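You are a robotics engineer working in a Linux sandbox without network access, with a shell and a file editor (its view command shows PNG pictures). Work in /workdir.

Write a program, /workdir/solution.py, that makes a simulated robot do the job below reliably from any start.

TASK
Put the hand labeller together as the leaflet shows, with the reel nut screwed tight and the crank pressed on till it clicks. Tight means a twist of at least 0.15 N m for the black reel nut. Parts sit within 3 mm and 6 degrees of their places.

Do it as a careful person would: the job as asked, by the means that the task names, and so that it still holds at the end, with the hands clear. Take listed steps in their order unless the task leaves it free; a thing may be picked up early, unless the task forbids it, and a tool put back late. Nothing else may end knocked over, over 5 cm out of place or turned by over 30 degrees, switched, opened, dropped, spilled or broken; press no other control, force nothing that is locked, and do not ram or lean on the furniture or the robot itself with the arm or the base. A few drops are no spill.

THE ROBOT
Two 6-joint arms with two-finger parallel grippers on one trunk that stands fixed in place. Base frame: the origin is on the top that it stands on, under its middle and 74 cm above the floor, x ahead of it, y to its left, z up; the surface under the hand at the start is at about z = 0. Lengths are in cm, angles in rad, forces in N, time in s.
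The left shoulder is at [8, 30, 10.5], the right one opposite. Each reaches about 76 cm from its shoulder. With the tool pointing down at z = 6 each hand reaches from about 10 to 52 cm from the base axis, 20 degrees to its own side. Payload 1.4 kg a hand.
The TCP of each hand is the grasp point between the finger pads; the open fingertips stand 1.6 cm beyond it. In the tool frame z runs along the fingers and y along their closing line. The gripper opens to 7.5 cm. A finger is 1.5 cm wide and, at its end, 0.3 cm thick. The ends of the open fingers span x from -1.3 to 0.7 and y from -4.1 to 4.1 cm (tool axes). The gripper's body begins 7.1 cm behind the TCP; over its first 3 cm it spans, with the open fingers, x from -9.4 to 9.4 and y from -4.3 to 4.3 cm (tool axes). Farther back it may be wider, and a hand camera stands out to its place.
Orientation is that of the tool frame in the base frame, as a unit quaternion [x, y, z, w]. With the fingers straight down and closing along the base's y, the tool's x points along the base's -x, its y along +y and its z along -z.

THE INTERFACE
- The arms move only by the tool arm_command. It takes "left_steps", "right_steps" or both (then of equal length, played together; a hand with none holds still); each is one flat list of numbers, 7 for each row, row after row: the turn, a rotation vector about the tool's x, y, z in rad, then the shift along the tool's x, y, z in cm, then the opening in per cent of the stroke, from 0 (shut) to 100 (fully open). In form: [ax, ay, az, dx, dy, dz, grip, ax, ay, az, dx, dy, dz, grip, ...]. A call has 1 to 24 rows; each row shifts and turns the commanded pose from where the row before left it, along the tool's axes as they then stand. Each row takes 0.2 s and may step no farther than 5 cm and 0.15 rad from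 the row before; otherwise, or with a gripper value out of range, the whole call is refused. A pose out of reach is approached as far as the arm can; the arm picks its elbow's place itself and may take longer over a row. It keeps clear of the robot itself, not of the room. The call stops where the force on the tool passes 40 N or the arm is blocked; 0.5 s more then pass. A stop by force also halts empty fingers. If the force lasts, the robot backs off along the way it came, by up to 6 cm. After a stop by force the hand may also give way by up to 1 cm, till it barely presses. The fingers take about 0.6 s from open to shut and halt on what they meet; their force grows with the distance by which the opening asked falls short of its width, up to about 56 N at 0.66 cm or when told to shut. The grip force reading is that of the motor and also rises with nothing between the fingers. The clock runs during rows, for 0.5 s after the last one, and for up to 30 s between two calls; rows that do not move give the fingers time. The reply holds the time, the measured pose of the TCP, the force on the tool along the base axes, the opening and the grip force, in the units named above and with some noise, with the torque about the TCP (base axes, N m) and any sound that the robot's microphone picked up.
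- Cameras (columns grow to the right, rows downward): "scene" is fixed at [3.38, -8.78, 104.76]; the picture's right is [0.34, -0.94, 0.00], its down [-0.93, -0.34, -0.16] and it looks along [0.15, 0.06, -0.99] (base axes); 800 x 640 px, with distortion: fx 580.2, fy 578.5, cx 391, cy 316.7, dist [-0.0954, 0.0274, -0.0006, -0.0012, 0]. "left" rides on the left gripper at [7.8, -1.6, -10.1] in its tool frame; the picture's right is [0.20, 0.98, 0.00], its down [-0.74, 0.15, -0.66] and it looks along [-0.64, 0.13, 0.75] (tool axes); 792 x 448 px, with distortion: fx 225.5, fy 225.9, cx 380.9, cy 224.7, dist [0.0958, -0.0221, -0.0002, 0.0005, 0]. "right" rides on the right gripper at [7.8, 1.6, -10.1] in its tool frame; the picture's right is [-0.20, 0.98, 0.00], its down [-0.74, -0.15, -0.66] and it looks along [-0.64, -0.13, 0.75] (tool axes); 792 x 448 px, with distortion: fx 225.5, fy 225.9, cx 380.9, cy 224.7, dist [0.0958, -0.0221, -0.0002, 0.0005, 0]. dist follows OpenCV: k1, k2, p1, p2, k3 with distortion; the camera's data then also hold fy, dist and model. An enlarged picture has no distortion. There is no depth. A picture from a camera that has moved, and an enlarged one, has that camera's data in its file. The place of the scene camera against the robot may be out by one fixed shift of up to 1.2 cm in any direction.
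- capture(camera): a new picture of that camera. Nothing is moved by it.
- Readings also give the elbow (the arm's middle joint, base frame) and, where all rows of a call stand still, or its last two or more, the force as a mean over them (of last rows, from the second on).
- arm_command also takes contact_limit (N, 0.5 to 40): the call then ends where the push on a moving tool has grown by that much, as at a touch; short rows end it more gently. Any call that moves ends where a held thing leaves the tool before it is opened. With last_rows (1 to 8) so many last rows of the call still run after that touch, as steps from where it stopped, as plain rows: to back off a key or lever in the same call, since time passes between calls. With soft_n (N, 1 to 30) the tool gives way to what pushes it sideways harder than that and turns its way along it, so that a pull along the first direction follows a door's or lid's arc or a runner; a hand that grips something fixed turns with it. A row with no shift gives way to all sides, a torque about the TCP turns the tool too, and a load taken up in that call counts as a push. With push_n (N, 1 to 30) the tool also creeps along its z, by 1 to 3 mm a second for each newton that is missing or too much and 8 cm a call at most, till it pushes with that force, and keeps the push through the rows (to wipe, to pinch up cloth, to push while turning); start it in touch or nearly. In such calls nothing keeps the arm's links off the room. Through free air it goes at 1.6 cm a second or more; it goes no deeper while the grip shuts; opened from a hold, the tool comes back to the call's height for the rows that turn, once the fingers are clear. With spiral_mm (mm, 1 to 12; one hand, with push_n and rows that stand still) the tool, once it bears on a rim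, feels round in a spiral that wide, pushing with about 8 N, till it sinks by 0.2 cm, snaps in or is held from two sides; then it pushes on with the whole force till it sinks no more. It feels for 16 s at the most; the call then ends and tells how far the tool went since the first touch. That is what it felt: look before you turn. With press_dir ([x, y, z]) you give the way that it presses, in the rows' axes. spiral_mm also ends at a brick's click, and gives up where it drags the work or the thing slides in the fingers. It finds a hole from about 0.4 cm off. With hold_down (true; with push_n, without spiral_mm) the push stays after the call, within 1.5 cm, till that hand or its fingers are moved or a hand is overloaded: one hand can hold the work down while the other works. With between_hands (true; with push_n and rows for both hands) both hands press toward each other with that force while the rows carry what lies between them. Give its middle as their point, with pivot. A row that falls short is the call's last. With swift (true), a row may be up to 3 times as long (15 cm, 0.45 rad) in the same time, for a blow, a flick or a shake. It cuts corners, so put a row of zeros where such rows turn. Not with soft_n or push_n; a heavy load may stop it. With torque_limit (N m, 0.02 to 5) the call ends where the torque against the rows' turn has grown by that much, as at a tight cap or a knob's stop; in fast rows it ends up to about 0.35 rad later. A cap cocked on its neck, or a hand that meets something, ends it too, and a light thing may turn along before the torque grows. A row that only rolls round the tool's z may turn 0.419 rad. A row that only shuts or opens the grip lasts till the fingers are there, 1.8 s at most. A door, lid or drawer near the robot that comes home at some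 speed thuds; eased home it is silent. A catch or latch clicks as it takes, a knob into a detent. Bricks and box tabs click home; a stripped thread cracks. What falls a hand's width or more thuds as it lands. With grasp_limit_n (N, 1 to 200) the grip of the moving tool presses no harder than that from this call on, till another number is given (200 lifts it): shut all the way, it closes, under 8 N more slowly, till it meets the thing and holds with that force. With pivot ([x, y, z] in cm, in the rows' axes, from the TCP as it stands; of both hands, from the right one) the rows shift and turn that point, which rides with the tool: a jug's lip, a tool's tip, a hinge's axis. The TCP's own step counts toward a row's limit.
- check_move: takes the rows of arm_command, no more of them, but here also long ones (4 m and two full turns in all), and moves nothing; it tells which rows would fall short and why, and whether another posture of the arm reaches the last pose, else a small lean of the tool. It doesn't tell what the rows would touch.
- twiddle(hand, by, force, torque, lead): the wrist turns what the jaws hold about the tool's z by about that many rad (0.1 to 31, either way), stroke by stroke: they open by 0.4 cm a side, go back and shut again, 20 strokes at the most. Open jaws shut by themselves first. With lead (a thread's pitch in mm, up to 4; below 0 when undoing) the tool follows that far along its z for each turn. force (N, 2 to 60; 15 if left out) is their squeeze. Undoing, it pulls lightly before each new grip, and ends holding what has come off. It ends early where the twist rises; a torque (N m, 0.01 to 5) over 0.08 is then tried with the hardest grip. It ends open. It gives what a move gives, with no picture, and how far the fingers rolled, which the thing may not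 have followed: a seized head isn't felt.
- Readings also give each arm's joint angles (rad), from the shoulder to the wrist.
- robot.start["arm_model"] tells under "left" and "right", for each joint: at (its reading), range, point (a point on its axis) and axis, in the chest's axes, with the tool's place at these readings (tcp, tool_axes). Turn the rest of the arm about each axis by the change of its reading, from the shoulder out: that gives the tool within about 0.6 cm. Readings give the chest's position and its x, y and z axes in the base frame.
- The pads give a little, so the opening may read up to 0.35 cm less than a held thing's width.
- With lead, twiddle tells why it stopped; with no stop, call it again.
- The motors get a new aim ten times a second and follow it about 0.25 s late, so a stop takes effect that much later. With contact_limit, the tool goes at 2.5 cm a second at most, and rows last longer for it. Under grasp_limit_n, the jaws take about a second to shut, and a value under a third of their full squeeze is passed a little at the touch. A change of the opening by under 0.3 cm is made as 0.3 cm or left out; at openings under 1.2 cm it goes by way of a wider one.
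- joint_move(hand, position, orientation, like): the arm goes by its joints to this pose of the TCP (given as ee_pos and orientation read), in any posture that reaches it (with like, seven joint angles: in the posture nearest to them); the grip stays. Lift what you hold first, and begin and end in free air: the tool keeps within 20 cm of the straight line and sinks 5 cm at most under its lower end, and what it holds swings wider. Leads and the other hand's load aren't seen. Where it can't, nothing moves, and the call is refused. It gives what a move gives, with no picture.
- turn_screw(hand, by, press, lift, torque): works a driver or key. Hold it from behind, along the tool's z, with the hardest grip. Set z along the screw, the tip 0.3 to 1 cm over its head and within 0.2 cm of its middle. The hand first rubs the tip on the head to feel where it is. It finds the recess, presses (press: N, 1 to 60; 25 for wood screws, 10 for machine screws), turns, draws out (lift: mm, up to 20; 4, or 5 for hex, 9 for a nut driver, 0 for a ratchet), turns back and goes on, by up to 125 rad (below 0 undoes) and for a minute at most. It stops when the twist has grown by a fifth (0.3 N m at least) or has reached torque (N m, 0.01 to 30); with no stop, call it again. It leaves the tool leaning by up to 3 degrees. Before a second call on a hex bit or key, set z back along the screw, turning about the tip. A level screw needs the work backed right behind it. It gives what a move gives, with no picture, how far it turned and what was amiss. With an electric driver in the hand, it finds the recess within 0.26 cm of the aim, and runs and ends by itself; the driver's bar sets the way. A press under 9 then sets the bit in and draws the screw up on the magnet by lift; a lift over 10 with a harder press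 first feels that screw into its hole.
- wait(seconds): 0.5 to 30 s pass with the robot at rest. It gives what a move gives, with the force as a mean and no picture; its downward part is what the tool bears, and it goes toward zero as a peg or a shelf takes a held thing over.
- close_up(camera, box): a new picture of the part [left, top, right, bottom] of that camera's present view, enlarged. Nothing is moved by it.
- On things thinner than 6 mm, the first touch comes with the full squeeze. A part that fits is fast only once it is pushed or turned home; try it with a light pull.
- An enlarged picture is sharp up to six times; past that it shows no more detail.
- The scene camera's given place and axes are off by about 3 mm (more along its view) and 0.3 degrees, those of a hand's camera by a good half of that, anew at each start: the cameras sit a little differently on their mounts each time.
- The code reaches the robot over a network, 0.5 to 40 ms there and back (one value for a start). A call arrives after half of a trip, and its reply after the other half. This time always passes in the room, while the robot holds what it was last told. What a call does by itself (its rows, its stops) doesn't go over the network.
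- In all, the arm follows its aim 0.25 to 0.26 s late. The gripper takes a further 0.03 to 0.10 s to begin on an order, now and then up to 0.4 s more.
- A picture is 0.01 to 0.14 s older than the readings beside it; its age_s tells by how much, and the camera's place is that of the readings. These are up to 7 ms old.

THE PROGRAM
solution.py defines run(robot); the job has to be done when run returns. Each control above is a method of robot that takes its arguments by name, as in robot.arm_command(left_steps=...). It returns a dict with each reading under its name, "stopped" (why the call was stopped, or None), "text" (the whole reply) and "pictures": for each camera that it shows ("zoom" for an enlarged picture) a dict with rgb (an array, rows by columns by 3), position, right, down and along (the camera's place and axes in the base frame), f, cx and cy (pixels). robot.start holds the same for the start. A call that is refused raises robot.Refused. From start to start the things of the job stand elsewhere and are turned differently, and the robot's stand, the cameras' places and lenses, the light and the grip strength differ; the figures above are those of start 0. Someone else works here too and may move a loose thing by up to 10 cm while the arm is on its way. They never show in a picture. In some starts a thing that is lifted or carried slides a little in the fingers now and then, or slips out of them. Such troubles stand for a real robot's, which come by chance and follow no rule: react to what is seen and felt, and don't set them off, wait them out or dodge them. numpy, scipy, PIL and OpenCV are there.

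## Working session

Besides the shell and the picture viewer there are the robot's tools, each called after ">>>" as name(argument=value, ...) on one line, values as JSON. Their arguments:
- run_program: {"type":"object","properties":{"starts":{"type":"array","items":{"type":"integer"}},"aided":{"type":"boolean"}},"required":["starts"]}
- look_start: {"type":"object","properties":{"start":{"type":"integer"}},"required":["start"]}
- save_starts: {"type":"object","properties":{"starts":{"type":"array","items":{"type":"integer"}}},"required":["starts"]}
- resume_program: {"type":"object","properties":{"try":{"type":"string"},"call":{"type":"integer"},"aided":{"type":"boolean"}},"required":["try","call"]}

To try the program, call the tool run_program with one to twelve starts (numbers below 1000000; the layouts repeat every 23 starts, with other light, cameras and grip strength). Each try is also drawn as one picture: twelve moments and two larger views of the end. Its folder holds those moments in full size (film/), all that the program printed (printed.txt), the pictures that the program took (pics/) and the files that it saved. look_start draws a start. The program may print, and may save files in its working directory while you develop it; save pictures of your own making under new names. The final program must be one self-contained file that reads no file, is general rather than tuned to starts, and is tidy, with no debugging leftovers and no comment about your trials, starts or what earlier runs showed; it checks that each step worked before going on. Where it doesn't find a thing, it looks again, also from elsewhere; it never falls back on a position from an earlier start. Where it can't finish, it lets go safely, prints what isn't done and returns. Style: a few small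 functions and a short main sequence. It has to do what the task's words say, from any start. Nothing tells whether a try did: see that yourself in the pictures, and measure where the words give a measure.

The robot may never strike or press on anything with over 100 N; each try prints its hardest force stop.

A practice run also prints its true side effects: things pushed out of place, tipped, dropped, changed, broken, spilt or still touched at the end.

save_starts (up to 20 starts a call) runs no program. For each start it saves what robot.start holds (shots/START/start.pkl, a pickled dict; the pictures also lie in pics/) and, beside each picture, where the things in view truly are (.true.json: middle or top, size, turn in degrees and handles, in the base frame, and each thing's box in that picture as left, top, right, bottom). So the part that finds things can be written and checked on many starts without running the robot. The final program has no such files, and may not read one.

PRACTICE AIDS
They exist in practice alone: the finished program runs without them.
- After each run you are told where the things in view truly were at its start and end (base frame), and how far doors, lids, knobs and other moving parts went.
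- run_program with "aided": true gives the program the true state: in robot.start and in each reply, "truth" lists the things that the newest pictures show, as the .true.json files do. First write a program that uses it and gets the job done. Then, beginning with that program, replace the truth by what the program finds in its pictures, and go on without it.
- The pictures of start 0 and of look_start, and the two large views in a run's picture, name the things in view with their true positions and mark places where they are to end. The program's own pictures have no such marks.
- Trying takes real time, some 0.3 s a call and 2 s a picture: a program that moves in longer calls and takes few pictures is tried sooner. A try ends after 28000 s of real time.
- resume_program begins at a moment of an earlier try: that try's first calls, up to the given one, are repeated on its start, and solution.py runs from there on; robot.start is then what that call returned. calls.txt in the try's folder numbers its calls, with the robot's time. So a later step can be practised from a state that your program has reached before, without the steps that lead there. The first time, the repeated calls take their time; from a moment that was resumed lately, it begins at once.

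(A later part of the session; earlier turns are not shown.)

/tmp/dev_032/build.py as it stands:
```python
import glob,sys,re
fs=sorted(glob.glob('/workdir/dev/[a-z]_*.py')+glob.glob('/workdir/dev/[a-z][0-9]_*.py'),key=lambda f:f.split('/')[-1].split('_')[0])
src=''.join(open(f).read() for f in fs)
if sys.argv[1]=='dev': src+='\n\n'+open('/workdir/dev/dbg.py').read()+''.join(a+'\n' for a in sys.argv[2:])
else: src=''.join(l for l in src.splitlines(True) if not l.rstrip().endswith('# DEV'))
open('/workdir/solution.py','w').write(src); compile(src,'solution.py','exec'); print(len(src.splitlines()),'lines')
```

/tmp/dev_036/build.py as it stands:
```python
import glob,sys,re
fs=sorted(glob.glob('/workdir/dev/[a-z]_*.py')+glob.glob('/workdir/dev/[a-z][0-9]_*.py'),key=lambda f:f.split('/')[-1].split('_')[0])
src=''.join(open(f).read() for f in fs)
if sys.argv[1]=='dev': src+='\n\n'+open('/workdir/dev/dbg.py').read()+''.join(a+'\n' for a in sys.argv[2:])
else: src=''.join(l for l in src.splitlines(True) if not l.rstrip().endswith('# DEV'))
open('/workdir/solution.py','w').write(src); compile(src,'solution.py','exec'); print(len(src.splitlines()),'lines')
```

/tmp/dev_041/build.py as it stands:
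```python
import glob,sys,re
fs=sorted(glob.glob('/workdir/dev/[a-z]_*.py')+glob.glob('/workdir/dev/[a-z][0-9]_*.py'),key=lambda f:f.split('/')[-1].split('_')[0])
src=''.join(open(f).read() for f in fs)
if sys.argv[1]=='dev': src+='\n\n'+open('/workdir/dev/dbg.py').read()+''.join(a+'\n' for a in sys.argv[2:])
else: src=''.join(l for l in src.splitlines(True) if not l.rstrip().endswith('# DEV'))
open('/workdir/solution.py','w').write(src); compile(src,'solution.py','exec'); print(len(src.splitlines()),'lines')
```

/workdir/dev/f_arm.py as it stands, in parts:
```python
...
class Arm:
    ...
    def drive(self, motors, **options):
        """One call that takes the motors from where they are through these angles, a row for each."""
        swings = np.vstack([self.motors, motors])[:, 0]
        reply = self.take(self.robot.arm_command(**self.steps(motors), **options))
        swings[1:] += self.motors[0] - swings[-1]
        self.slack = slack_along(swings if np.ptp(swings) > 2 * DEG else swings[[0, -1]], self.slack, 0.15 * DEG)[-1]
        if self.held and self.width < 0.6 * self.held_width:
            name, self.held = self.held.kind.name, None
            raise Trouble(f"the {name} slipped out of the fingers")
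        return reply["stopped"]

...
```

```bash
cd /workdir && for r in runs/03[2-9]_* runs/04*_*; do [ -f $r/printed.txt ] && grep -H "slipped\|Not done" $r/printed.txt; done | sed 's/runs.//; s/.printed.txt//; s/Trouble: the //; s/ slipped out of the fingers//' | awk -F: '{a[$1]=a[$1] ", " $2 $3} END {for (k in a) print k, a[k]}' | sort | cut -c1-200; grep -n "DROP\|def maybe_drop" -A12 dev/dbg.py | head -70; cat dev/main_dev.txt | head -60
```

```text
037_start19 , peel plate, peel plate, Not done plates
038_start18 , Not done refit; drop; refit; drop; refit
038_start19 , orange nest, Not done refit; drop; refit; drop; refit
039_start18 , peel plate, Not done refit; drop; refit; drop; refit
039_start19 , Not done refit; drop; refit; drop; refit
040_start19 , Not done refit; drop; refit; drop; refit; drop; refit
041_start40 , label roll
042_start43 , crank
042_start47 , grey hub
042_start51 , grey hub, black drum
045_start46 , white roller, red cover, crank
045_start59 , white roller
045_start61 , white roller
92:TUMBLE=0; DROP=0; _dropped={}
93:def maybe_drop(arm,way):
94:    if not DROP or not arm.held or _dropped.get(arm.held.kind.name,0)>=DROP: return
95-    _dropped[arm.held.kind.name]=_dropped.get(arm.held.kind.name,0)+1
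96-    rng=np.random.default_rng(); s=rng.uniform(0.1,0.95); mid=way[1]+s*(way[-2]-way[1]); arm.follow([way[1],mid])
97-    if TUMBLE:
98-        up=raised(arm,mid,15); arm.follow([up]); mid=np.clip(up+TUMBLE*rng.uniform(-1,1,6)*(0,0,0,1,1,0)-(0,0,0,.3*TUMBLE,0,0),LOWEST+.1,HIGHEST-.1); arm.follow([mid]); way=[mid,mid+(0.3,0,0,0,0,0),0]
99:    name=arm.held.kind.name; note('DROP',name,arm.tool[:3,3].round(1)); arm.held=None; arm.opening=min(arm.width+2.5,STROKE)
100-    arm.follow([mid+0.15*(way[-2]-mid)+1e-3]); raise Trouble(f'dropped the {name}')
101-
102-def plates(bench):
103-    step=JOB[3]; put_on(bench,step,[])
104-    shunned=[]
105-    for k in range(5):
106-        t=bench.fitted.pop(); t=Thing(PLATE,bench.base@t.at); bench.loose.append(t)
107-        arm=bench.arms[k%2]; gs=[g for g in grasps_of(PLATE) if g.width<1]
108-        park(bench,bench.other(arm))
109-        st=Stances(arm,t.at@PLATE.twins,gs,APPROACH,bench.bodies(arm,t),np.random.default_rng().uniform(0,2,(len(gs),1)))
110-        c,_,g=cheapest([st])
111-        if c==np.inf: bench.fitted.append(Thing(PLATE,inv(bench.base)@t.at)); bench.loose.remove(t); continue
--
136:    travel(bench,arm,q); state.append(1); note('DROP',step.kind.name,arm.tool[:3,3].round(1)); arm.held=None; arm.grip(arm.width+2.5)
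137-def refit(bench,step,state,shunned):
138-    if not state: state.append(1); raise Trouble('dropped')
139-    put_on(bench,step,shunned)
exec(open('/workdir/dev/core.py').read())
def run(robot):
    robot=Spy(robot)
    bench=Bench(robot)
    for arm in bench.arms: park(bench,arm)
    board=bench.find_board(); bench.find_base(); bench.board=board
    calibrate(bench)
    survey(bench,ROLLER)
    for step in JOB[:7]+JOB[8:10]:
        while True:
            thing,arm,grasp,goal=plan(bench,[t for t in bench.loose if t.kind is step.kind],step,[])
            take(bench,arm,thing,grasp)
            if goal.step: insert(bench,arm,goal); break
            set_aside(bench,arm,goal)
    for arm in bench.arms: park(bench,arm)
```

```bash
cd /workdir && cat dev/b2_parts.py
```

```text
# ---------------------------------------------------------------- the labeller, its board and the leaflet

def pin(at, radius, top):
    return lathe([(radius, 1.2), (radius, top - 0.35), (radius - 0.12, top)], at, sides=20, weight=2.0)


def flanged(radius, thickness, boss, height, hole):
    return [drum(radius, 0, thickness), drum(boss, thickness, height), bore(hole, 0, height)]


def rounded(radius, low, high, rounding, at):
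    corner = [(rounding * (1 - np.sin(a)), rounding * (1 - np.cos(a))) for a in np.linspace(0, np.pi / 2, 4)]
    return lathe([(radius - r, z) for r, rise in corner for z in (low + rise, high - rise)], at, sides=24)


def flip(height):
    return pose((0, 0, height), np.pi * X)


BOARD_TOP, BASE_FOOT, BASE_TOP = 0.8, 1.1, 1.2
SPINDLE, DRUM_PIN, SPOOL_PIN, SLOT = (-7.8, 1.2), (6.8, 3.0), (0.0, 4.2), (3.6, -4.0)
ROLLER_PINS, NEST_PINS = ((0.4, -1.8), (-3.6, -5.2)), ((7.8, -4.8), (10.6, -4.8))
PLATE_STAND = pose((6, 11, BOARD_TOP))
SPINS = spin(Z, np.arange(24) * 15 * DEG)
ONLY = np.eye(4)[None]

BOARD = [box((-33, 33), (-15, 15), (0, BOARD_TOP)), box((3.8, 8.2), (10.2, 11.8), (BOARD_TOP, 1.6)),
         box((26.35, 27.15), (-1.5, 0.5), (BOARD_TOP, 2.0))]
BASE = [box((-13, 13), (-7.5, 7.5), (0, BASE_TOP), 0.15), drum(0.5, BASE_TOP, 4.9, SPINDLE, sides=20, weight=2.0),
        lathe([(0.4, 4.9), (0.4, 6.25), (0.28, 6.6)], SPINDLE, sides=20, weight=2.0), pin(DRUM_PIN, 0.5, 3.9),
        pin(SPOOL_PIN, 0.4, 4.5), *(pin(at, 0.3, 4.4) for at in ROLLER_PINS), *(pin(at, 0.3, 2.5) for at in NEST_PINS),
        box((1.6, 5.6), (-4.65, -3.35), (BASE_TOP, 2.27), weight=2.0),
        box((2.05, 5.15), (-4.2, -3.8), (BASE_TOP, 2.27), weight=2.0, inner=True)]
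LEAFLET = [Solid([(x, y, z) for x in (-21, 21) for y, z in ((-9.8, 0.15), (5.4, 26.5), (5.7, 26.35), (-9.5, 0))]),
           Solid([(x, y, z) for x in (-20, 20) for y, z in ((-9, 0), (5.7, 25.5), (9.7, 0))], weight=0)]
SURROUNDINGS = [box((57, 90), (-70, 70), (0, 90)), box((-90, -60), (-70, 70), (0, 25))]


class Kind:
    """What is known of a kind of part, in its own frame (origin under its middle, z up as it is fitted).

    colour is that of the first solid; the best of its grips comes first;
    rests are the turns (degrees about x and y) in which it can lie; twins are the poses that look alike.
    """

    def __init__(self, name, shape, colour, grips, rests, twins=SPINS):
        self.name, self.shape, self.colour, self.grips, self.twins = name, shape, np.array(colour, float), grips, twins
        self.points = np.vstack([solid.points for solid in shape if not solid.inner])
        self.middle = (self.points.min(0) + self.points.max(0)) / 2
        self.radius = norm(self.points - self.middle, axis=1).max()
        self.round = len(twins) >= len(SPINS)
        self.rests = [self.resting(x, y) for x, y in rests]
        self.tumbles = [self.resting(x, y) for x in range(0, 181 if self.round else 360, 26)
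                        for y in ([0] if self.round else range(-78, 79, 26)) if x % 52 == 0 or abs(y) < 60]
        grid = np.stack(np.meshgrid(*(np.arange(low + 0.1, high, 0.3) for low, high in
                                      zip(self.points.min(0), self.points.max(0)))), -1).reshape(-1, 3)
        body, bores = (np.any([s.distance(grid) < 0 for s in shape if s.inner == inner], 0) for inner in (False, True))
        self.filling = grid[body & ~bores]

    def resting(self, about_x, about_y):
        """The pose in which the part, turned by so many degrees, lies over the origin."""
        turn = spin(X, about_x * DEG) @ spin(Y, about_y * DEG)
        return pose(-np.r_[place(turn, self.middle)[:2], place(turn, self.points)[:, 2].min()]) @ turn


def grip(point, width, headings=(0,), depths=(1.0, 1.3), tilt=0):
    """A point to take between the pads, the width there, and the hand's headings (degrees, about the part's z
    tilted so many degrees about its y) and distances from it."""
    return pose(point, tilt * DEG * Y), width, headings, depths


def either_way_up(twins, height):
    return np.concatenate([twins, flip(height) @ twins])


ROLLER = Kind("white roller", [drum(0.9, 0, 2.8), bore(0.33, 0, 2.8)], (245, 240, 215),
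              [grip((0, 0, 1.6), 1.8)], [(0, 0), (90, 0)], either_way_up(SPINS, 2.8))
NEST = Kind("orange nest",
            [box((-2.2, 2.2), (-1.45, -0.05), (0, 1.6)), *(bore(0.35, 0, 1.6, (x, -0.75)) for x in (-1.4, 1.4)),
             *(prism([(0, -0.05), (0, 0.2), (1.2 * s, 1.45), (2.2 * s, 1.45), (2.2 * s, -0.05)], 0, 1.6)
               for s in (-1, 1))],
            (212, 126, 58), [grip((0, -0.2, 0.95), 4.4, [90, 270])], [(0, 0), (90, 0), (-90, 0), (0, 90), (0, -90)],
            np.array([np.eye(4), pose((0, 0, 1.6), np.pi * Y)]))
PLATE = Kind("peel plate", [box((-1.5, 1.5), (-0.15, 0.15), (0, 3.4))], (170, 170, 160),
             [grip((0, 0, 2.5), 0.3, [0, 180]), grip((0, 0, 2.7), 3.0, [90, 270], (1.55, 1.85, 2.1)),
              grip((0.6, 0, 1.7), 3.4, [90], (1.55, 1.85), 90)], [(90, 0)], either_way_up(SPINS[::12], 3.4))
PLATE.tumbles = [PLATE.resting(x, y) for x in (18, 42, 66) for y in (0, 45, 90, 135)]
HUB = Kind("grey hub", flanged(4.2, 0.3, 1.2, 2.6, 0.53), (140, 141, 133),
           [grip((0, 0, 1.6), 2.4)], [(0, 0), (142.5, 0), (180, 0)])
ROLL = Kind("label roll", [drum(2.9, 0, 2.2), bore(1.45, 0, 2.2), bore(1.25, 0, 2.2)], (232, 222, 180),
            [grip((0, 0, 1.15), 5.8)], [(0, 0), (90, 0)], either_way_up(SPINS, 2.2))
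COVER = Kind("red cover", flanged(4.2, 0.26, 1.2, 1.4, 0.53), (190, 88, 76),
             [grip((0, 0, 1.15), 2.4)], [(0, 0), (180, 0)])
NUT = Kind("black nut", [drum(1.3, 0.18, 1.3), drum(0.8, 0, 0.18), bore(0.433, 0, 1.3)], (60, 60, 56),
           [grip((0, 0, 0.9), 2.6)], [(0, 0), (90, 0), (180, 0)])
SPOOL = Kind("blue spool", flanged(2.6, 0.3, 1.1, 2.9, 0.43), (49, 80, 127),
             [grip((0, 0, 1.8), 2.2)], [(0, 0), (120, 0), (180, 0)])
DRUM = Kind("black drum",
            [drum(2.2, 0.1, 2.7), drum(1.2, 0, 2.8), lathe([(0.5, 2.8), (0.5, 3.65), (0.38, 4.0)], sides=20)],
            (51, 51, 47), [grip((0, 0, 3.5), 1.0), grip((0, 0, 1.5), 4.4)], [(0, 0), (90, 0), (144, 0)])
CRANK = Kind("crank", [rounded(0.8, 1.8, 4.0, 0.3, (3.8, 0)), box((-1.1, 4.6), (-0.85, 0.85), (1.2, 1.7), 0.15),
                       drum(1.1, 0, 1.2), bore(0.53, 0, 1.2)], (55, 55, 52),
             [grip((0, 0, 0.85), 2.2, [0, 180]), grip((1.75, 0, 1.4), 5.7, [90, 270]),
              grip((3.8, 0, 3.0), 1.6, range(0, 360, 30))], [(94, 0), (-94, 0), (0, 0)], ONLY)
WOOD, GREEN, TABLE = np.array([(160, 145, 115), (82, 117, 80), (188, 184, 168)], float)


class Step:
    """A step of the leaflet: the part, its seat in the base's frame, and how far above that it meets what takes it."""

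    def __init__(self, kind, over, height, entry):
        self.kind, self.seat, self.travel = kind, pose((*over, height)), entry - height


JOB = [*(Step(ROLLER, at, BASE_TOP, 4.4) for at in ROLLER_PINS), Step(NEST, (9.2, -4.05), BASE_TOP, 2.5),
       Step(PLATE, SLOT, BASE_TOP, 2.27), Step(HUB, SPINDLE, BASE_TOP, 6.6), Step(ROLL, SPINDLE, 1.5, 3.8),
       Step(COVER, SPINDLE, 3.8, 6.6), Step(NUT, SPINDLE, 5.95, 6.6), Step(SPOOL, SPOOL_PIN, BASE_TOP, 4.5),
       Step(DRUM, DRUM_PIN, BASE_TOP, 3.9), Step(CRANK, DRUM_PIN, 4.1, 5.2)]
NUT_SEAT, CRANK_SEAT = pose((*SPINDLE, 5.2)), pose((*DRUM_PIN, 4.0))
```

```bash
cd /workdir && python3 dev/build.py dev "DROP=1" && tail -5 solution.py && cat dev/summ.py
```

```text
2092 lines
    travel(bench,arm,q); state.append(1); note('DROP',step.kind.name,arm.tool[:3,3].round(1)); arm.held=None; arm.grip(arm.width+2.5)
def refit(bench,step,state,shunned):
    if not state: state.append(1); raise Trouble('dropped')
    put_on(bench,step,shunned)
DROP=1
import glob,re,sys
for d in sorted(glob.glob(f'/workdir/runs/{sys.argv[1]}*')):
    out=[]; 
    for l in open(d+'/log.txt'):
        c=l[1:].split()[0]
        m=re.search(r'plan (?:\w+ )?(\w+) cost (\S+) (\w)\w+ lean (\d+) grip (\S+) (\w+)',l)
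        if m: out.append(f"\n  {c} {m[1]} {m[2]}{m[3]} l{m[4]}{' HALT' if m[6]=='HALT' else ''}")
        elif ' down ' in l:
            out.append('d' if 'True' in l else 'D')
        elif ' eased ' in l: out.append('e')
        elif ' load ' in l:
            m=re.search(r'plain (\S+) free (\S+)',l); out.append('.' if float(m[1])>float(m[2])-.06 else 'F')
        elif ' on pin ' in l: out.append(re.search(r' (0\.\d\d) ',l)[1][1:])
        elif 'TROUBLE' in l: out.append(f' [{c} '+l.split('TROUBLE')[1].strip()[:50]+']')
        elif 'OTHER REST' in l: out.append('<rest>')
        elif ' DROP ' in l: out.append('<DROP>')
        elif ' stroke ' in l: out.append('s' if 'None' in l else 'S')
        elif ' press ' in l: out.append('P')
        elif ' gone ' in l: out.append('<gone>')
    s=''.join(out); s=re.sub(r'(\.\d\ds)+',lambda m:f' {len(m[0])//4}s',s)
    print(d.split('/')[-1],l.split(']')[0],s.replace('\n  ',' | ') if len(sys.argv)<3 else s)
```

>>> run_program(starts=[2,5,8,11,14,17,20,21])

```text
start 2: the program ran to its end; ended at 1315 s after 1131 calls; force stops 0; side effects: none; picture: runs/046_start2/film.png
truly, at the start (base frame, cm): labeller base middle [33.0, -2.0, 4.3], turned -90.0 degrees; grey reel hub middle [38.6, 25.9, 2.1], turned -172.0 degrees; ampoule label roll middle [47.0, -0.8, 1.9], turned -79.0 degrees; red reel cover middle [24.4, 20.2, 1.5], turned -164.0 degrees; white guide roller middle [20.1, 2.5, 2.2], turned -68.0 degrees; white guide roller middle [11.7, -15.9, 1.4], turned -165.0 degrees; steel peel plate middle [46.0, -8.0, 2.5], turned -90.0 degrees; blue take-up spool middle [48.6, -31.6, 2.3], turned 80.0 degrees; black drive drum middle [48.1, -16.5, 2.8], turned -91.0 degrees; orange ampoule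 nest middle [25.7, -23.6, 1.6], turned 125.0 degrees; black reel nut middle [49.8, 12.5, 1.5], turned 106.0 degrees; crank middle [40.5, -31.2, 1.8], turned -155.0 degrees; labeller work board middle [35.0, -2.0, 1.0], turned -90.0 degrees; labeller leaflet middle [62.5, -2.0, 13.3], turned -90.0 degrees
truly, at the end (base frame, cm): labeller base middle [33.0, -2.0, 4.3], turned -90.0 degrees; grey reel hub middle [34.3, 5.8, 3.6], turned 121.0 degrees; ampoule label roll middle [34.3, 5.7, 3.7], turned -178.0 degrees; red reel cover middle [34.2, 5.8, 5.6], turned 139.0 degrees; white guide roller middle [31.2, -2.4, 3.7], turned -102.0 degrees; white guide roller middle [27.8, 1.6, 3.7], turned -120.0 degrees; steel peel plate middle [29.0, -5.6, 4.0], turned 90.0 degrees; blue take-up spool middle [37.2, -2.0, 3.8], turned 119.0 degrees; black drive drum middle [36.0, -8.8, 4.3], turned -119.0 degrees; orange ampoule nest middle [28.9, -11.2, 3.1], turned -90.0 degrees; black reel nut middle [34.2, 5.8, 6.9], turned 82.0 degrees; crank middle [36.0, -10.5, 7.1], turned -90.0 degrees
Trouble: dropped the white roller
Trouble: dropped the orange nest
Trouble: dropped the peel plate
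Trouble: dropped the grey hub
Trouble: dropped the label roll
Trouble: the label roll doesn't go on
Trouble: dropped the red cover
Trouble: dropped the black nut
Trouble: dropped the blue spool
Trouble: dropped the black drum
Trouble: dropped the crank

start 5: the program ran to its end; ended at 1288 s after 954 calls; force stops 2, the hardest at 53 N; side effects: none; picture: runs/046_start5/film.png
truly, at the start (base frame, cm): labeller base middle [33.0, 8.0, 4.3], turned -90.0 degrees; grey reel hub middle [44.9, 38.4, 2.1], turned -105.0 degrees; ampoule label roll middle [34.5, 26.5, 1.9], turned -90.0 degrees; red reel cover middle [21.8, 30.5, 1.5], turned 27.0 degrees; white guide roller middle [28.4, 41.9, 1.4], turned 164.0 degrees; white guide roller middle [8.2, -10.8, 1.4], turned -139.0 degrees; steel peel plate middle [46.0, 2.0, 2.5], turned -90.0 degrees; blue take-up spool middle [36.7, -24.1, 2.3], turned 116.0 degrees; black drive drum middle [46.0, -9.0, 2.8], turned 158.0 degrees; orange ampoule nest middle [27.3, -20.7, 1.6], turned 108.0 degrees; black reel nut middle [46.8, 16.0, 1.5], turned -28.0 degrees; crank middle [51.0, -19.7, 1.5], turned 46.0 degrees; labeller work board middle [35.0, 8.0, 1.0], turned -90.0 degrees; labeller leaflet middle [61.6, 8.5, 13.3], turned -89.0 degrees
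truly, at the end (base frame, cm): labeller base middle [33.0, 8.0, 4.3], turned -90.0 degrees; grey reel hub middle [34.2, 15.8, 3.6], turned -155.0 degrees; ampoule label roll middle [34.3, 15.9, 3.7], turned -177.0 degrees; red reel cover middle [34.2, 15.8, 5.6], turned -40.0 degrees; white guide roller middle [27.8, 11.6, 3.7], turned 62.0 degrees; white guide roller middle [31.2, 7.6, 3.7], turned -86.0 degrees; steel peel plate middle [29.0, 4.4, 4.0], turned -90.0 degrees; blue take-up spool middle [37.2, 8.0, 3.8], turned 142.0 degrees; black drive drum middle [36.0, 1.2, 4.3], turned -133.0 degrees; orange ampoule nest middle [28.9, -1.2, 3.1], turned 90.0 degrees; black reel nut middle [34.2, 15.8, 6.9], turned -77.0 degrees; crank middle [36.0, -0.6, 7.1], turned -91.0 degrees
Trouble: dropped the white roller
Trouble: dropped the orange nest
Trouble: the orange nest isn't where it was
Trouble: the arm was stopped on its way
Trouble: dropped the peel plate
Trouble: dropped the grey hub
Trouble: dropped the label roll
Trouble: dropped the red cover
Trouble: dropped the black nut
Trouble: dropped the blue spool
Trouble: dropped the black drum
Trouble: there is no clear way for the arm
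Trouble: dropped the crank

start 8: the program ran to its end; ended at 1473 s after 1140 calls; force stops 0; side effects: none; picture: runs/046_start8/film.png
truly, at the start (base frame, cm): labeller base middle [33.0, -12.0, 4.3], turned -90.0 degrees; grey reel hub middle [41.5, 18.8, 2.1], turned -147.0 degrees; ampoule label roll middle [47.9, -0.1, 1.9], turned -159.0 degrees; red reel cover middle [18.9, 17.8, 1.3], turned 57.0 degrees; white guide roller middle [23.2, -21.1, 2.2], turned -75.0 degrees; white guide roller middle [15.2, -15.8, 1.4], turned 6.0 degrees; steel peel plate middle [46.0, -18.0, 2.5], turned -90.0 degrees; blue take-up spool middle [46.6, -44.7, 2.3], turned 144.0 degrees; black drive drum middle [46.5, -11.6, 2.8], turned -56.0 degrees; orange ampoule nest middle [21.0, -37.1, 1.6], turned -132.0 degrees; black reel nut middle [40.5, 6.6, 1.5], turned 149.0 degrees; crank middle [32.7, -44.4, 1.7], turned -178.0 degrees; labeller work board middle [35.0, -12.0, 1.0], turned -90.0 degrees; labeller leaflet middle [62.5, -12.0, 13.3], turned -90.0 degrees; red tape gun middle [24.9, 63.5, 2.9], turned 0.0 degrees
truly, at the end (base frame, cm): labeller base middle [33.0, -12.0, 4.3], turned -90.0 degrees; grey reel hub middle [34.2, -4.2, 3.6], turned 152.0 degrees; ampoule label roll middle [34.3, -4.2, 3.7], turned -150.0 degrees; red reel cover middle [34.2, -4.2, 5.6], turned 18.0 degrees; white guide roller middle [27.8, -8.4, 3.7], turned 22.0 degrees; white guide roller middle [31.2, -12.4, 3.7], turned -8.0 degrees; steel peel plate middle [29.0, -15.6, 4.0], turned 90.0 degrees; blue take-up spool middle [37.2, -12.0, 3.8], turned -168.0 degrees; black drive drum middle [36.0, -18.8, 4.3], turned -66.0 degrees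; orange ampoule nest middle [28.9, -21.2, 3.1], turned -90.0 degrees; black reel nut middle [34.2, -4.2, 6.9], turned 95.0 degrees; crank middle [36.0, -20.6, 7.1], turned -91.0 degrees; labeller work board middle [35.0, -12.0, 1.0], turned -90.0 degrees
Trouble: dropped the white roller
Trouble: dropped the orange nest
Trouble: dropped the peel plate
Trouble: the arm doesn't get there
Trouble: the arm doesn't get there
Trouble: the peel plate doesn't sit on its place
Trouble: dropped the grey hub
Trouble: the label roll isn't where it was
Trouble: dropped the label roll
Trouble: dropped the red cover
Trouble: dropped the black nut
Trouble: dropped the blue spool
Trouble: dropped the black drum
Trouble: dropped the crank

start 11: the program ran to its end; ended at 3391 s after 1532 calls; force stops 0; side effects: none; picture: runs/046_start11/film.png
truly, at the start (base frame, cm): labeller base middle [35.4, 3.2, 4.3], turned 3.0 degrees; grey reel hub middle [48.2, 29.2, 2.1], turned -161.0 degrees; ampoule label roll middle [34.5, 16.5, 1.9], turned -90.0 degrees; red reel cover middle [30.4, 28.5, 1.5], turned 60.0 degrees; white guide roller middle [15.4, -4.7, 1.4], turned -153.0 degrees; white guide roller middle [20.9, -26.3, 2.2], turned 39.0 degrees; steel peel plate middle [46.0, -8.0, 2.5], turned -90.0 degrees; blue take-up spool middle [41.0, -36.2, 2.0], turned 116.0 degrees; black drive drum middle [46.9, -21.1, 2.8], turned -63.0 degrees; orange ampoule nest middle [22.2, -13.6, 1.6], turned 175.0 degrees; black reel nut middle [49.7, -10.4, 1.5], turned 142.0 degrees; crank middle [33.1, -34.4, 1.7], turned 118.0 degrees; labeller work board middle [35.0, -2.0, 1.0], turned -90.0 degrees; labeller leaflet middle [62.5, -2.0, 13.3], turned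 -90.0 degrees
truly, at the end (base frame, cm): labeller base middle [35.4, 3.2, 4.3], turned 3.0 degrees; grey reel hub middle [27.6, 3.9, 3.6], turned 137.0 degrees; ampoule label roll middle [27.6, 3.9, 3.7], turned -175.0 degrees; red reel cover middle [27.5, 3.9, 5.6], turned 8.0 degrees; white guide roller middle [35.9, 1.5, 3.7], turned -113.0 degrees; white guide roller middle [32.1, -2.2, 3.7], turned 80.0 degrees; steel peel plate middle [39.3, -0.6, 4.0], turned -176.0 degrees; blue take-up spool middle [41.0, -36.2, 2.0], turned 116.0 degrees; black drive drum middle [46.9, -21.1, 2.8], turned -63.0 degrees; orange ampoule nest middle [44.8, -0.3, 3.1], turned 3.0 degrees; black reel nut middle [31.0, -9.9, 1.5], turned 163.0 degrees; crank middle [33.2, -34.3, 1.7], turned 119.0 degrees
Trouble: dropped the white roller
Trouble: the white roller isn't where it was
Trouble: dropped the orange nest
Trouble: dropped the peel plate
Trouble: dropped the grey hub
Trouble: dropped the label roll
Trouble: dropped the red cover
Trouble: dropped the black nut
Trouble: the black nut can't be brought to its place
Trouble: the black nut can't be brought to its place
Trouble: the black nut can't be brought to its place
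Trouble: the black nut can't be brought to its place
Trouble: the black nut can't be brought to its place
Trouble: the black nut can't be brought to its place
Trouble: the black nut can't be brought to its place
Trouble: the black nut can't be brought to its place
Trouble: the black nut can't be brought to its place
Not done: fit the black nut; screw the nut tight; fit the blue spool; fit the black drum; fit the crank; press the crank on; turn the crank as the leaflet shows

start 14: the program ran to its end; ended at 1788 s after 1519 calls; force stops 0; side effects: none; picture: runs/046_start14/film.png
truly, at the start (base frame, cm): labeller base middle [32.6, -12.7, 4.3], turned -89.0 degrees; grey reel hub middle [47.8, 15.6, 2.1], turned 4.0 degrees; ampoule label roll middle [42.0, 5.7, 1.9], turned -158.0 degrees; red reel cover middle [17.3, 17.2, 1.3], turned 136.0 degrees; white guide roller middle [12.3, -2.6, 1.4], turned -36.0 degrees; white guide roller middle [11.8, -8.8, 1.4], turned -23.0 degrees; steel peel plate middle [45.7, -18.5, 2.5], turned -89.0 degrees; blue take-up spool middle [47.5, -40.8, 2.3], turned 38.0 degrees; black drive drum middle [46.8, -25.4, 2.8], turned -71.0 degrees; orange ampoule nest middle [23.4, -36.6, 1.6], turned -156.0 degrees; black reel nut middle [49.2, 5.1, 1.5], turned -97.0 degrees; crank middle [32.1, -44.9, 1.8], turned 1.0 degrees; labeller work board middle [34.6, -12.7, 1.0], turned -89.0 degrees; labeller leaflet middle [62.5, -12.0, 13.3], turned -90.0 degrees; red tape gun middle [24.9, 63.5, 2.9], turned 0.0 degrees
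truly, at the end (base frame, cm): labeller base middle [32.6, -12.7, 4.3], turned -89.0 degrees; grey reel hub middle [47.8, 15.6, 2.1], turned 4.0 degrees; ampoule label roll middle [42.0, 5.7, 1.9], turned -158.0 degrees; red reel cover middle [17.3, 17.2, 1.3], turned 136.0 degrees; white guide roller middle [30.8, -13.2, 3.7], turned -67.0 degrees; white guide roller middle [27.4, -9.2, 3.7], turned -53.0 degrees; steel peel plate middle [29.7, 10.2, 1.0], turned -48.0 degrees; blue take-up spool middle [47.5, -40.8, 2.3], turned 38.0 degrees; black drive drum middle [46.8, -25.4, 2.8], turned -71.0 degrees; orange ampoule nest middle [28.7, -22.0, 3.1], turned -88.0 degrees; black reel nut middle [49.2, 5.1, 1.5], turned -97.0 degrees; crank middle [32.1, -44.9, 1.8], turned 1.0 degrees
Trouble: dropped the white roller
Trouble: dropped the orange nest
Trouble: dropped the peel plate
Trouble: the peel plate isn't where it was
Trouble: the peel plate isn't where it was
Trouble: the peel plate isn't where it was
Trouble: the peel plate isn't where it was
Trouble: the peel plate isn't where it was
Trouble: the peel plate isn't where it was
Trouble: the peel plate isn't where it was
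Trouble: the peel plate isn't where it was
Trouble: the peel plate isn't where it was
Not done: fit the peel plate; fit the grey hub; fit the label roll; fit the red cover; fit the black nut; screw the nut tight; fit the blue spool; fit the black drum; fit the crank; press the crank on; turn the crank as the leaflet shows

start 17: the program ran to its end; ended at 1865 s after 1450 calls; force stops 0; side effects: none; picture: runs/046_start17/film.png
truly, at the start (base frame, cm): labeller base middle [33.0, 8.0, 4.3], turned -90.0 degrees; grey reel hub middle [48.3, 37.2, 2.1], turned 176.0 degrees; ampoule label roll middle [34.5, 26.5, 1.9], turned -90.0 degrees; red reel cover middle [14.5, 6.2, 0.7], turned -51.0 degrees; white guide roller middle [13.3, 29.5, 1.4], turned -113.0 degrees; white guide roller middle [17.3, -2.8, 1.4], turned 53.0 degrees; steel peel plate middle [46.0, 2.0, 2.5], turned -90.0 degrees; blue take-up spool middle [47.5, -17.1, 2.3], turned -114.0 degrees; black drive drum middle [48.4, 20.3, 2.8], turned 114.0 degrees; orange ampoule nest middle [29.2, -20.3, 1.6], turned -145.0 degrees; black reel nut middle [46.7, 28.9, 1.5], turned 34.0 degrees; crank middle [37.7, -16.0, 1.8], turned 112.0 degrees; labeller work board middle [35.0, 8.0, 1.0], turned -90.0 degrees; labeller leaflet middle [62.5, 8.0, 13.3], turned -90.0 degrees
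truly, at the end (base frame, cm): labeller base middle [33.0, 8.0, 4.3], turned -90.0 degrees; grey reel hub middle [34.2, 15.8, 3.6], turned 122.0 degrees; ampoule label roll middle [34.2, 15.9, 3.7], turned -169.0 degrees; red reel cover middle [34.2, 15.8, 5.6], turned 2.0 degrees; white guide roller middle [27.8, 11.6, 3.7], turned -80.0 degrees; white guide roller middle [31.2, 7.6, 3.7], turned -77.0 degrees; steel peel plate middle [29.0, 4.4, 4.0], turned -90.0 degrees; blue take-up spool middle [37.2, 8.0, 3.8], turned -107.0 degrees; black drive drum middle [36.0, 1.2, 4.3], turned -143.0 degrees; orange ampoule nest middle [29.0, -1.2, 3.1], turned -90.0 degrees; black reel nut middle [34.2, 15.8, 6.9], turned -51.0 degrees; crank middle [36.0, -0.6, 7.1], turned -90.0 degrees
Trouble: dropped the white roller
Trouble: dropped the orange nest
Trouble: dropped the peel plate
Trouble: the peel plate isn't where it was
Trouble: the peel plate isn't where it was
Trouble: dropped the grey hub
Trouble: dropped the label roll
Trouble: dropped the red cover
Trouble: dropped the black nut
Trouble: dropped the blue spool
Trouble: dropped the black drum
Trouble: the crank slipped out of the fingers
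Trouble: the crank isn't where it was

start 20: the program ran to its end; ended at 710 s after 795 calls; force stops 5, the hardest at 49 N; side effects: none; picture: runs/046_start20/film.png
truly, at the start (base frame, cm): labeller base middle [33.0, -6.8, 4.3], turned -90.0 degrees; grey reel hub middle [38.3, 22.5, 2.1], turned 10.0 degrees; ampoule label roll middle [34.6, 11.7, 1.9], turned -90.0 degrees; red reel cover middle [12.8, -7.0, 0.7], turned 88.0 degrees; white guide roller middle [25.4, 15.6, 2.2], turned 105.0 degrees; white guide roller middle [23.4, -39.1, 2.2], turned -113.0 degrees; steel peel plate middle [46.0, -12.9, 2.5], turned -90.0 degrees; blue take-up spool middle [47.5, -32.7, 2.3], turned -90.0 degrees; black drive drum middle [47.1, 1.9, 2.8], turned -173.0 degrees; orange ampoule nest middle [29.0, -36.1, 1.6], turned 100.0 degrees; black reel nut middle [47.6, 13.2, 1.5], turned 4.0 degrees; crank middle [35.6, -38.7, 1.8], turned 5.0 degrees; labeller work board middle [35.0, -6.8, 1.0], turned -90.0 degrees; labeller leaflet middle [62.1, -7.4, 13.3], turned -90.0 degrees; red tape gun middle [24.9, 68.5, 2.9], turned 0.0 degrees
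truly, at the end (base frame, cm): labeller base middle [33.1, -6.8, 4.3], turned -90.0 degrees; grey reel hub middle [38.4, 22.6, 2.1], turned 10.0 degrees; ampoule label roll middle [34.6, 11.7, 1.9], turned -90.0 degrees; red reel cover middle [12.8, -7.0, 0.7], turned 88.0 degrees; white guide roller middle [27.8, -3.2, 3.7], turned 80.0 degrees; white guide roller middle [31.3, -7.2, 3.7], turned -41.0 degrees; steel peel plate middle [31.7, -10.1, 2.5], turned -85.0 degrees; blue take-up spool middle [47.5, -32.7, 2.3], turned -90.0 degrees; black drive drum middle [47.1, 1.9, 2.8], turned -173.0 degrees; orange ampoule nest middle [29.0, -16.0, 3.1], turned -90.0 degrees; black reel nut middle [47.6, 13.2, 1.5], turned 4.0 degrees; crank middle [35.6, -38.7, 1.8], turned 5.0 degrees
Trouble: dropped the white roller
Trouble: dropped the orange nest
Trouble: dropped the peel plate
Trouble: the hand met something
Trouble: the peel plate isn't where it was
Trouble: the peel plate isn't where it was
Trouble: the hand met something
Trouble: the peel plate isn't where it was
Trouble: the hand met something
Trouble: the hand met something
Trouble: the peel plate isn't where it was
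Trouble: the hand met something
Not done: fit the peel plate; fit the grey hub; fit the label roll; fit the red cover; fit the black nut; screw the nut tight; fit the blue spool; fit the black drum; fit the crank; press the crank on; turn the crank as the leaflet shows

start 21: the program ran to its end; ended at 2903 s after 2135 calls; force stops 0; side effects: none; picture: runs/046_start21/film.png
truly, at the start (base frame, cm): labeller base middle [33.0, -2.0, 4.3], turned -90.0 degrees; grey reel hub middle [35.8, 27.9, 2.1], turned 177.0 degrees; ampoule label roll middle [34.5, 16.5, 1.9], turned -90.0 degrees; red reel cover middle [23.3, 21.6, 1.5], turned 49.0 degrees; white guide roller middle [10.5, 5.4, 1.4], turned -84.0 degrees; white guide roller middle [20.5, -18.6, 2.2], turned -29.0 degrees; steel peel plate middle [46.0, -8.0, 2.5], turned -90.0 degrees; blue take-up spool middle [41.8, -33.1, 2.3], turned 163.0 degrees; black drive drum middle [48.7, -2.4, 2.8], turned -92.0 degrees; orange ampoule nest middle [26.8, -32.1, 1.6], turned -132.0 degrees; black reel nut middle [48.4, 4.0, 1.5], turned 144.0 degrees; crank middle [30.8, -23.8, 1.8], turned -95.0 degrees; labeller work board middle [35.0, -2.0, 1.0], turned -90.0 degrees; labeller leaflet middle [62.5, -2.0, 13.3], turned -90.0 degrees
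truly, at the end (base frame, cm): labeller base middle [33.0, -2.0, 4.3], turned -90.0 degrees; grey reel hub middle [34.2, 5.8, 3.6], turned 105.0 degrees; ampoule label roll middle [34.3, 5.7, 3.7], turned 2.0 degrees; red reel cover middle [34.2, 5.8, 5.6], turned 23.0 degrees; white guide roller middle [31.2, -2.4, 3.7], turned -123.0 degrees; white guide roller middle [27.8, 1.6, 3.7], turned 16.0 degrees; steel peel plate middle [29.0, -5.6, 4.0], turned -90.0 degrees; blue take-up spool middle [37.2, -2.0, 3.8], turned -135.0 degrees; black drive drum middle [36.0, -8.8, 4.3], turned -33.0 degrees; orange ampoule nest middle [28.9, -11.2, 3.1], turned -90.0 degrees; black reel nut middle [34.2, 5.8, 6.9], turned 180.0 degrees; crank middle [35.9, -10.6, 7.1], turned -91.0 degrees
Trouble: dropped the white roller
Trouble: dropped the orange nest
Trouble: dropped the peel plate
Trouble: the peel plate isn't where it was
Trouble: the peel plate isn't where it was
Trouble: dropped the grey hub
Trouble: dropped the label roll
Trouble: dropped the red cover
Trouble: dropped the black nut
Trouble: dropped the blue spool
Trouble: dropped the black drum
Trouble: dropped the crank
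Trouble: the crank isn't to be found
```

```bash
cd /workdir && python3 dev/summ.py 046_start11 | cut -c1-2500; n=$(grep -n "DROP black nut" runs/046_start11/log.txt | cut -d: -f1); sed -n "$n,$((n+60))p" runs/046_start11/log.txt | grep -v "travel\|spot\|park" | sed 's/  */ /g' | cut -c1-200
```

```text
046_start11 [1531 t3386 r3003  | 54 roller 1.1l l10.<DROP> [68 dropped the white roller] | 77 roller 1.2l l10...D.84 | 99 roller 1.4r l10<rest> [102 the white roller isn't where it was] | 111 roller 1.2r l10...dd.d.84 | 146 nest 4.0r l10.<DROP> [160 dropped the orange nest] | 169 nest 4.4r l10...D.72 | 197 plate 3.1l l38.<DROP> [212 dropped the peel plate]<rest> | 233 plate 9.1r l45dFFD<rest> | 256 plate 8.4r l59d.F.DD.67.66 | 292 hub 1.1l l10.<DROP> [305 dropped the grey hub] | 314 hub 1.1l l10...D.68 | 337 roll 1.1l l10.<DROP> [348 dropped the label roll] | 365 roll 1.4l l10...dD.78 | 392 cover 1.0l l10.<DROP> [404 dropped the red cover] | 413 cover 1.0l l10...D.68 | 437 nut 8.4r l20 HALTF<DROP> [450 dropped the black nut]DDDDDDDD [569 the black nut can't be brought to its place]DD<rest>DDDDDD [690 the black nut can't be brought to its place]DDDDDDDD [808 the black nut can't be brought to its place]DDDDDDDD [932 the black nut can't be brought to its place]<rest>DDDDDDDD [1050 the black nut can't be brought to its place]DDDDDDDD [1170 the black nut can't be brought to its place]DDDDDDDD [1292 the black nut can't be brought to its place]DDDDDDDD [1407 the black nut can't be brought to its place]DDDDDDDD [1527 the black nut can't be brought to its place]
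[449 t607 r789] DROP black nut [42.5 -2.6 13.9]
[450 t609 r790] TROUBLE dropped the black nut
[457 t616 r798] base [35.43 3.26 1.13] [ 0.2 -0.6 3.3] 0.64
[462 t616 r804] search black nut 0.61 [42.02 -5.66 1.9 ] [179.9 -1.9 -0.3] 
[467 t629 r814] measure black nut flat 0.63 free 0.63 seen 109 sunk 0.00 [42.04 -5.68 1.6 ] free-flat [ 0. 0. 0. -0. -0. 0.] 
[467 t629 r815] measure black nut flat 0.63 free 0.63 seen 109 sunk 0.00 [42.04 -5.68 1.59] free-flat [ 0. 0. -0. -0. -0.01 0.01] 
[467 t629 r815] measure black nut flat 0.56 free 0.56 seen 69 sunk 0.00 [42.04 -5.68 1.41] free-flat [ 0. -0. 0. 0.01 0.01 -0.02] 
[467 t629 r816] shove right 5.7 [44.2 -4.4 1.4] [-0.9 -0.5 0. ]
[469 t640 r821] down 6 False [ 0. -0.01 0. 0.05 -0.02 -0.18] [1.3, 1.3, 0.7]
[476 t655 r839] measure black nut flat 0.60 free 0.60 seen 85 sunk 0.00 [40.02 -6.42 1.6 ] free-flat [ 0. 0. 0. -0.02 0. 0.03] 
[476 t655 r840] measure black nut flat 0.60 free 0.60 seen 85 sunk 0.00 [40.03 -6.42 1.59] free-flat [ 0. 0. 0. -0.02 0. 0.02] 
[476 t655 r840] measure black nut flat 0.63 free 0.63 seen 86 sunk 0.00 [40. -6.4 1.64] free-flat [ 0. 0. -0. -0.03 0.01 0.04] 
[481 t667 r852] measure black nut flat 0.58 free 0.60 seen 107 sunk 0.00 [40.09 -6.34 1.62] free-flat [ 0. 0. -0. -0. -0. 0.01] 
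[481 t667 r853] measure black nut flat 0.60 free 0.60 seen 107 sunk 0.00 [40.09 -6.34 1.61] free-flat [-0. 0.01 0. -0.01 -0.01 0.03] 
[481 t667 r854] measure black nut flat 0.52 free 0.51 seen 71 sunk 0.00 [40.07 -6.35 1.46] free-flat [-0. 0. 0. -0.01 -0.01 0.03] 
[481 t667 r855] shove right 3.8 [42.3 -5.1 1.4] [-0.9 -0.5 0. ]
[484 t681 r861] down 6 False [-0. 0. 0. -0.05 0.04 -0.04] [0.2, 0.5, 0.6]
[492 t698 r877] measure black nut flat 0.53 free 0.53 seen 87 sunk 0.00 [38.17 -7.43 1.59] free-flat [-0. 0. 0. -0. -0. 0.01] 
[492 t698 r878] measure black nut flat 0.50 free 0.50 seen 87 sunk 0.00 [38.18 -7.43 1.57] free-flat [ 0. 0. 0. -0. -0. 0.01] 
[492 t698 r878] measure black nut flat 0.42 free 0.46 seen 58 sunk 0.00 [38.18 -7.43 1.41] free-flat [ 0.01 0. -0. -0.01 0.01 -0. ] 
[496 t709 r890] measure black nut flat 0.51 free 0.53 seen 87 sunk 0.00 [38.14 -7.42 1.57] free-flat [-0.01 0. 0. -0.02 -0. 0.06] 
[496 t709 r891] measure black nut flat 0.53 free 0.53 seen 87 sunk 0.00 [38.14 -7.42 1.59] free-flat [-0. 0. 0. -0.02 -0. 0.06] 
[496 t709 r892] measure black nut flat 0.45 free 0.46 seen 59 sunk 0.00 [38.12 -7.44 1.45] free-flat [ 0. 0.01 -0. -0.01 0. 0.02] 
[496 t709 r892] shove right 2.8 [40.6 -7.4 1.4] [-1. 0. 0.]
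[498 t718 r896] down 6 False [-0. -0. -0. -0.02 0.04 -0.01] [1.2, 1.1, 1.4]
[504 t730 r908] measure black nut flat 0.56 free 0.56 seen 123 sunk 0.00 [35.78 -7.57 1.58] free-flat [-0. -0. -0. -0.01 -0.01 0.02] 
[504 t730 r909] measure black nut flat 0.55 free 0.56 seen 123 sunk 0.00 [35.79 -7.56 1.56] free-flat [-0. 0. -0. -0.02 -0.02 0.05] 
[504 t730 r911] measure black nut flat 0.48 free 0.48 seen 78 sunk 0.00 [35.77 -7.57 1.41] free-flat [ 0. 0. -0. -0. 0. 0.] 
[509 t742 r920] measure black nut flat 0.47 free 0.46 seen 91 sunk 0.00 [35.92 -7.62 1.52] free-flat [-0. 0. -0. 0. 0. 0.01] 
[509 t742 r921] measure black nut flat 0.46 free 0.44 seen 91 sunk 0.00 [35.92 -7.63 1.52] free-flat [-0. -0. -0. -0. 0. 0.06] 
[509 t742 r923] measure black nut flat 0.47 free 0.46 seen 91 sunk 0.00 [35.92 -7.62 1.51] free-flat [-0.01 0. 0. 0. 0. 0.02] 
[509 t742 r923] shove right 2.4 [37.7 -5.8 1.3] [-0.7 -0.7 0. ]
[511 t750 r926] down 6 False [ 0. -0. -0. 0.08 0.05 -0.09] [0.1, 0.5, 0.5]
[517 t764 r941] measure black nut flat 0.50 free 0.51 seen 103 sunk 0.00 [34.29 -8.86 1.65] free-flat [ 0. 0. -0. -0.01 -0. 0.03] 
```

```bash
cd /workdir && n=$(grep -n "DROP peel" runs/046_start14/log.txt | cut -d: -f1); sed -n "$n,$((n+110))p" runs/046_start14/log.txt | grep -v "travel\|spot\|park" | sed 's/  */ /g; s/free-flat.*//' | cut -c1-170 | head -70; ls runs/046_start14/dbg | wc -l
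```

```text
[201 t250 r299] DROP peel plate [ 37.6 -15.9 14.5]
[202 t251 r301] TROUBLE dropped the peel plate
[210 t260 r309] base [ 32.63 -12.65 1.12] [ 0.4 -0.3 -89.2] 0.59
[212 t260 r311] plate 0.28 [-0.14 -0.28 -0.02] [ 0.5 -0. -0.1] 
[212 t260 r311] changed 0.8051538087426572
[220 t260 r322] search peel plate 0.60 [ 37.65 -15.53 2.38] [ 68.1 -66.9 -71.3] 
[258 t260 r387] plan peel plate cost 20.1 right lean 70 grip 3.0 HALT [22.8 4.8 0.95] [ 41.8 100.8 100.8] tilt 17
[261 t289 r394] measure peel plate flat 0.72 free 0.72 seen 106 sunk 0.00 [ 36.02 -15.59 2.38] 
[261 t289 r395] measure peel plate flat 0.73 free 0.73 seen 105 sunk 0.00 [ 36.02 -15.59 2.38] 
[264 t292 r399] measure peel plate flat 0.68 free 0.68 seen 116 sunk 0.00 [ 36.08 -15.57 2.44] 
[267 t295 r402] measure peel plate flat 0.69 free 0.69 seen 112 sunk 0.00 [ 36.05 -15.54 2.4 ] 
[268 t297 r404] down 6 True [-0. 0. -0. -0.04 -0.04 0.58] [-0.6, -0.5, 1.5]
[269 t298 r407] down 6 True [-0. 0. -0. -0.05 -0.02 0.57] [-0.7, -1.5, 1.5]
[271 t301 r414] gripped 2.9 30.7 [ 0. -0. 0.01 -0.04 -0.02 -0.35]
[273 t303 r417] load plain 0.80 free 0.79 seen 56 w 2.9 plain [ 0. 0. 0.01 -0.01 -0.04 -0.01] free [ 0. 0. 0.01 0. -0.04 -0.02] 
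[275 t306 r422] load plain 0.70 free 0.73 seen 56 w 2.9 plain [ 0. 0.01 0.01 -0. -0.03 -0.01] free [ 0. 0.02 0.01 0.04 -0.02 -0.06] 
[276 t308 r424] aside peel plate -0.0 [25.2 7.2 0.95] [ -41.8 -100.8 100.8]
[277 t310 r426] down 6 True [-0. 0.01 -0. -0.03 0.13 0.08] [-2.3, -2.8, -0.2]
[280 t312 r436] plan peel plate cost 8.5 left lean 52 grip 3.0 seat tilt 38
[284 t328 r446] measure peel plate flat 0.85 free 0.67 seen 107 sunk 0.00 [23.8 6.04 0.5 ] 
[284 t328 r448] measure peel plate flat 0.00 free 0.00 seen 111 sunk 1.00 [23.8 6.04 0.5 ] 
[325 t328 r502] plan peel plate cost 20.1 right lean 82 grip 3.0 HALT [ 12. -10.7 0.15] [ 0. 127.3 127.3] tilt 8
[329 t363 r510] measure peel plate flat 0.81 free 0.81 seen 91 sunk 0.00 [24.04 6.1 0.85] 
[329 t363 r511] measure peel plate flat 0.80 free 0.81 seen 101 sunk 0.00 [24.04 6.1 0.85] 
[331 t366 r515] measure peel plate flat 0.07 free 0.08 seen 124 sunk 0.00 [24.05 6.11 0.86] 
[331 t366 r515] TROUBLE the peel plate isn't where it was
[339 t377 r525] base [ 32.63 -12.64 1.12] [ 0.5 -0.3 -89.2] 0.61
[341 t377 r528] plate 0.28 [ 0.03 -0.29 -0.02] [ 0.5 0.3 -0.2] 
[341 t377 r528] changed 0.8262285350442387
[342 t377 r529] search peel plate 0.77 [28.4 9.33 1.11] [ 47.5 95.4 106.8] 
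[343 t377 r534] plan peel plate cost 8.3 left lean 59 grip 3.0 seat tilt 28
[346 t389 r541] measure peel plate flat 0.00 free 0.01 seen 78 sunk 1.00 [29.67 10.28 0.44] 
[346 t389 r541] measure peel plate flat 0.00 free 0.00 seen 78 sunk 1.00 [29.67 10.28 0.44] 
[346 t389 r541] TROUBLE the peel plate isn't where it was
[354 t400 r551] base [ 32.63 -12.64 1.12] [ 0.5 -0.3 -89.2] 0.61
[356 t400 r554] plate 0.26 [ 0.05 -0.29 -0.01] [ 0.5 0.2 -0.2] 
[356 t400 r554] changed 0.8357552450240009
[357 t400 r555] search peel plate 0.76 [28.4 9.33 1.11] [ 47.5 95.3 106.8] 
[363 t415 r571] measure peel plate flat 0.48 free 0.48 seen 67 sunk 0.00 [29.67 10.13 0.96] 
[363 t415 r573] measure peel plate flat 0.48 free 0.48 seen 67 sunk 0.00 [29.68 10.13 0.94] 
[363 t415 r574] measure peel plate flat 0.48 free 0.48 seen 67 sunk 0.00 [29.67 10.13 0.95] 
[363 t415 r575] measure peel plate flat 0.48 free 0.42 seen 67 sunk 0.00 [29.67 10.13 0.96] 
[367 t426 r584] plate 0.26 [-0.15 -0.29 -0.02] [ 0.4 -0.2 -0.1] 
[367 t426 r584] changed 0.8242818816964841
[375 t426 r594] search peel plate 0.38 None None
[378 t431 r599] plate 0.24 [-0.15 -0.29 -0.03] [ 0.4 -0. -0. ] 
[378 t431 r599] changed 0.815189733841644
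[386 t431 r608] search peel plate 0.38 None None
[389 t435 r612] plate 0.28 [ 0.01 -0.28 -0.02] [ 0.4 0.1 -0.1] 
[389 t435 r612] changed 0.8275890095177154
198
```

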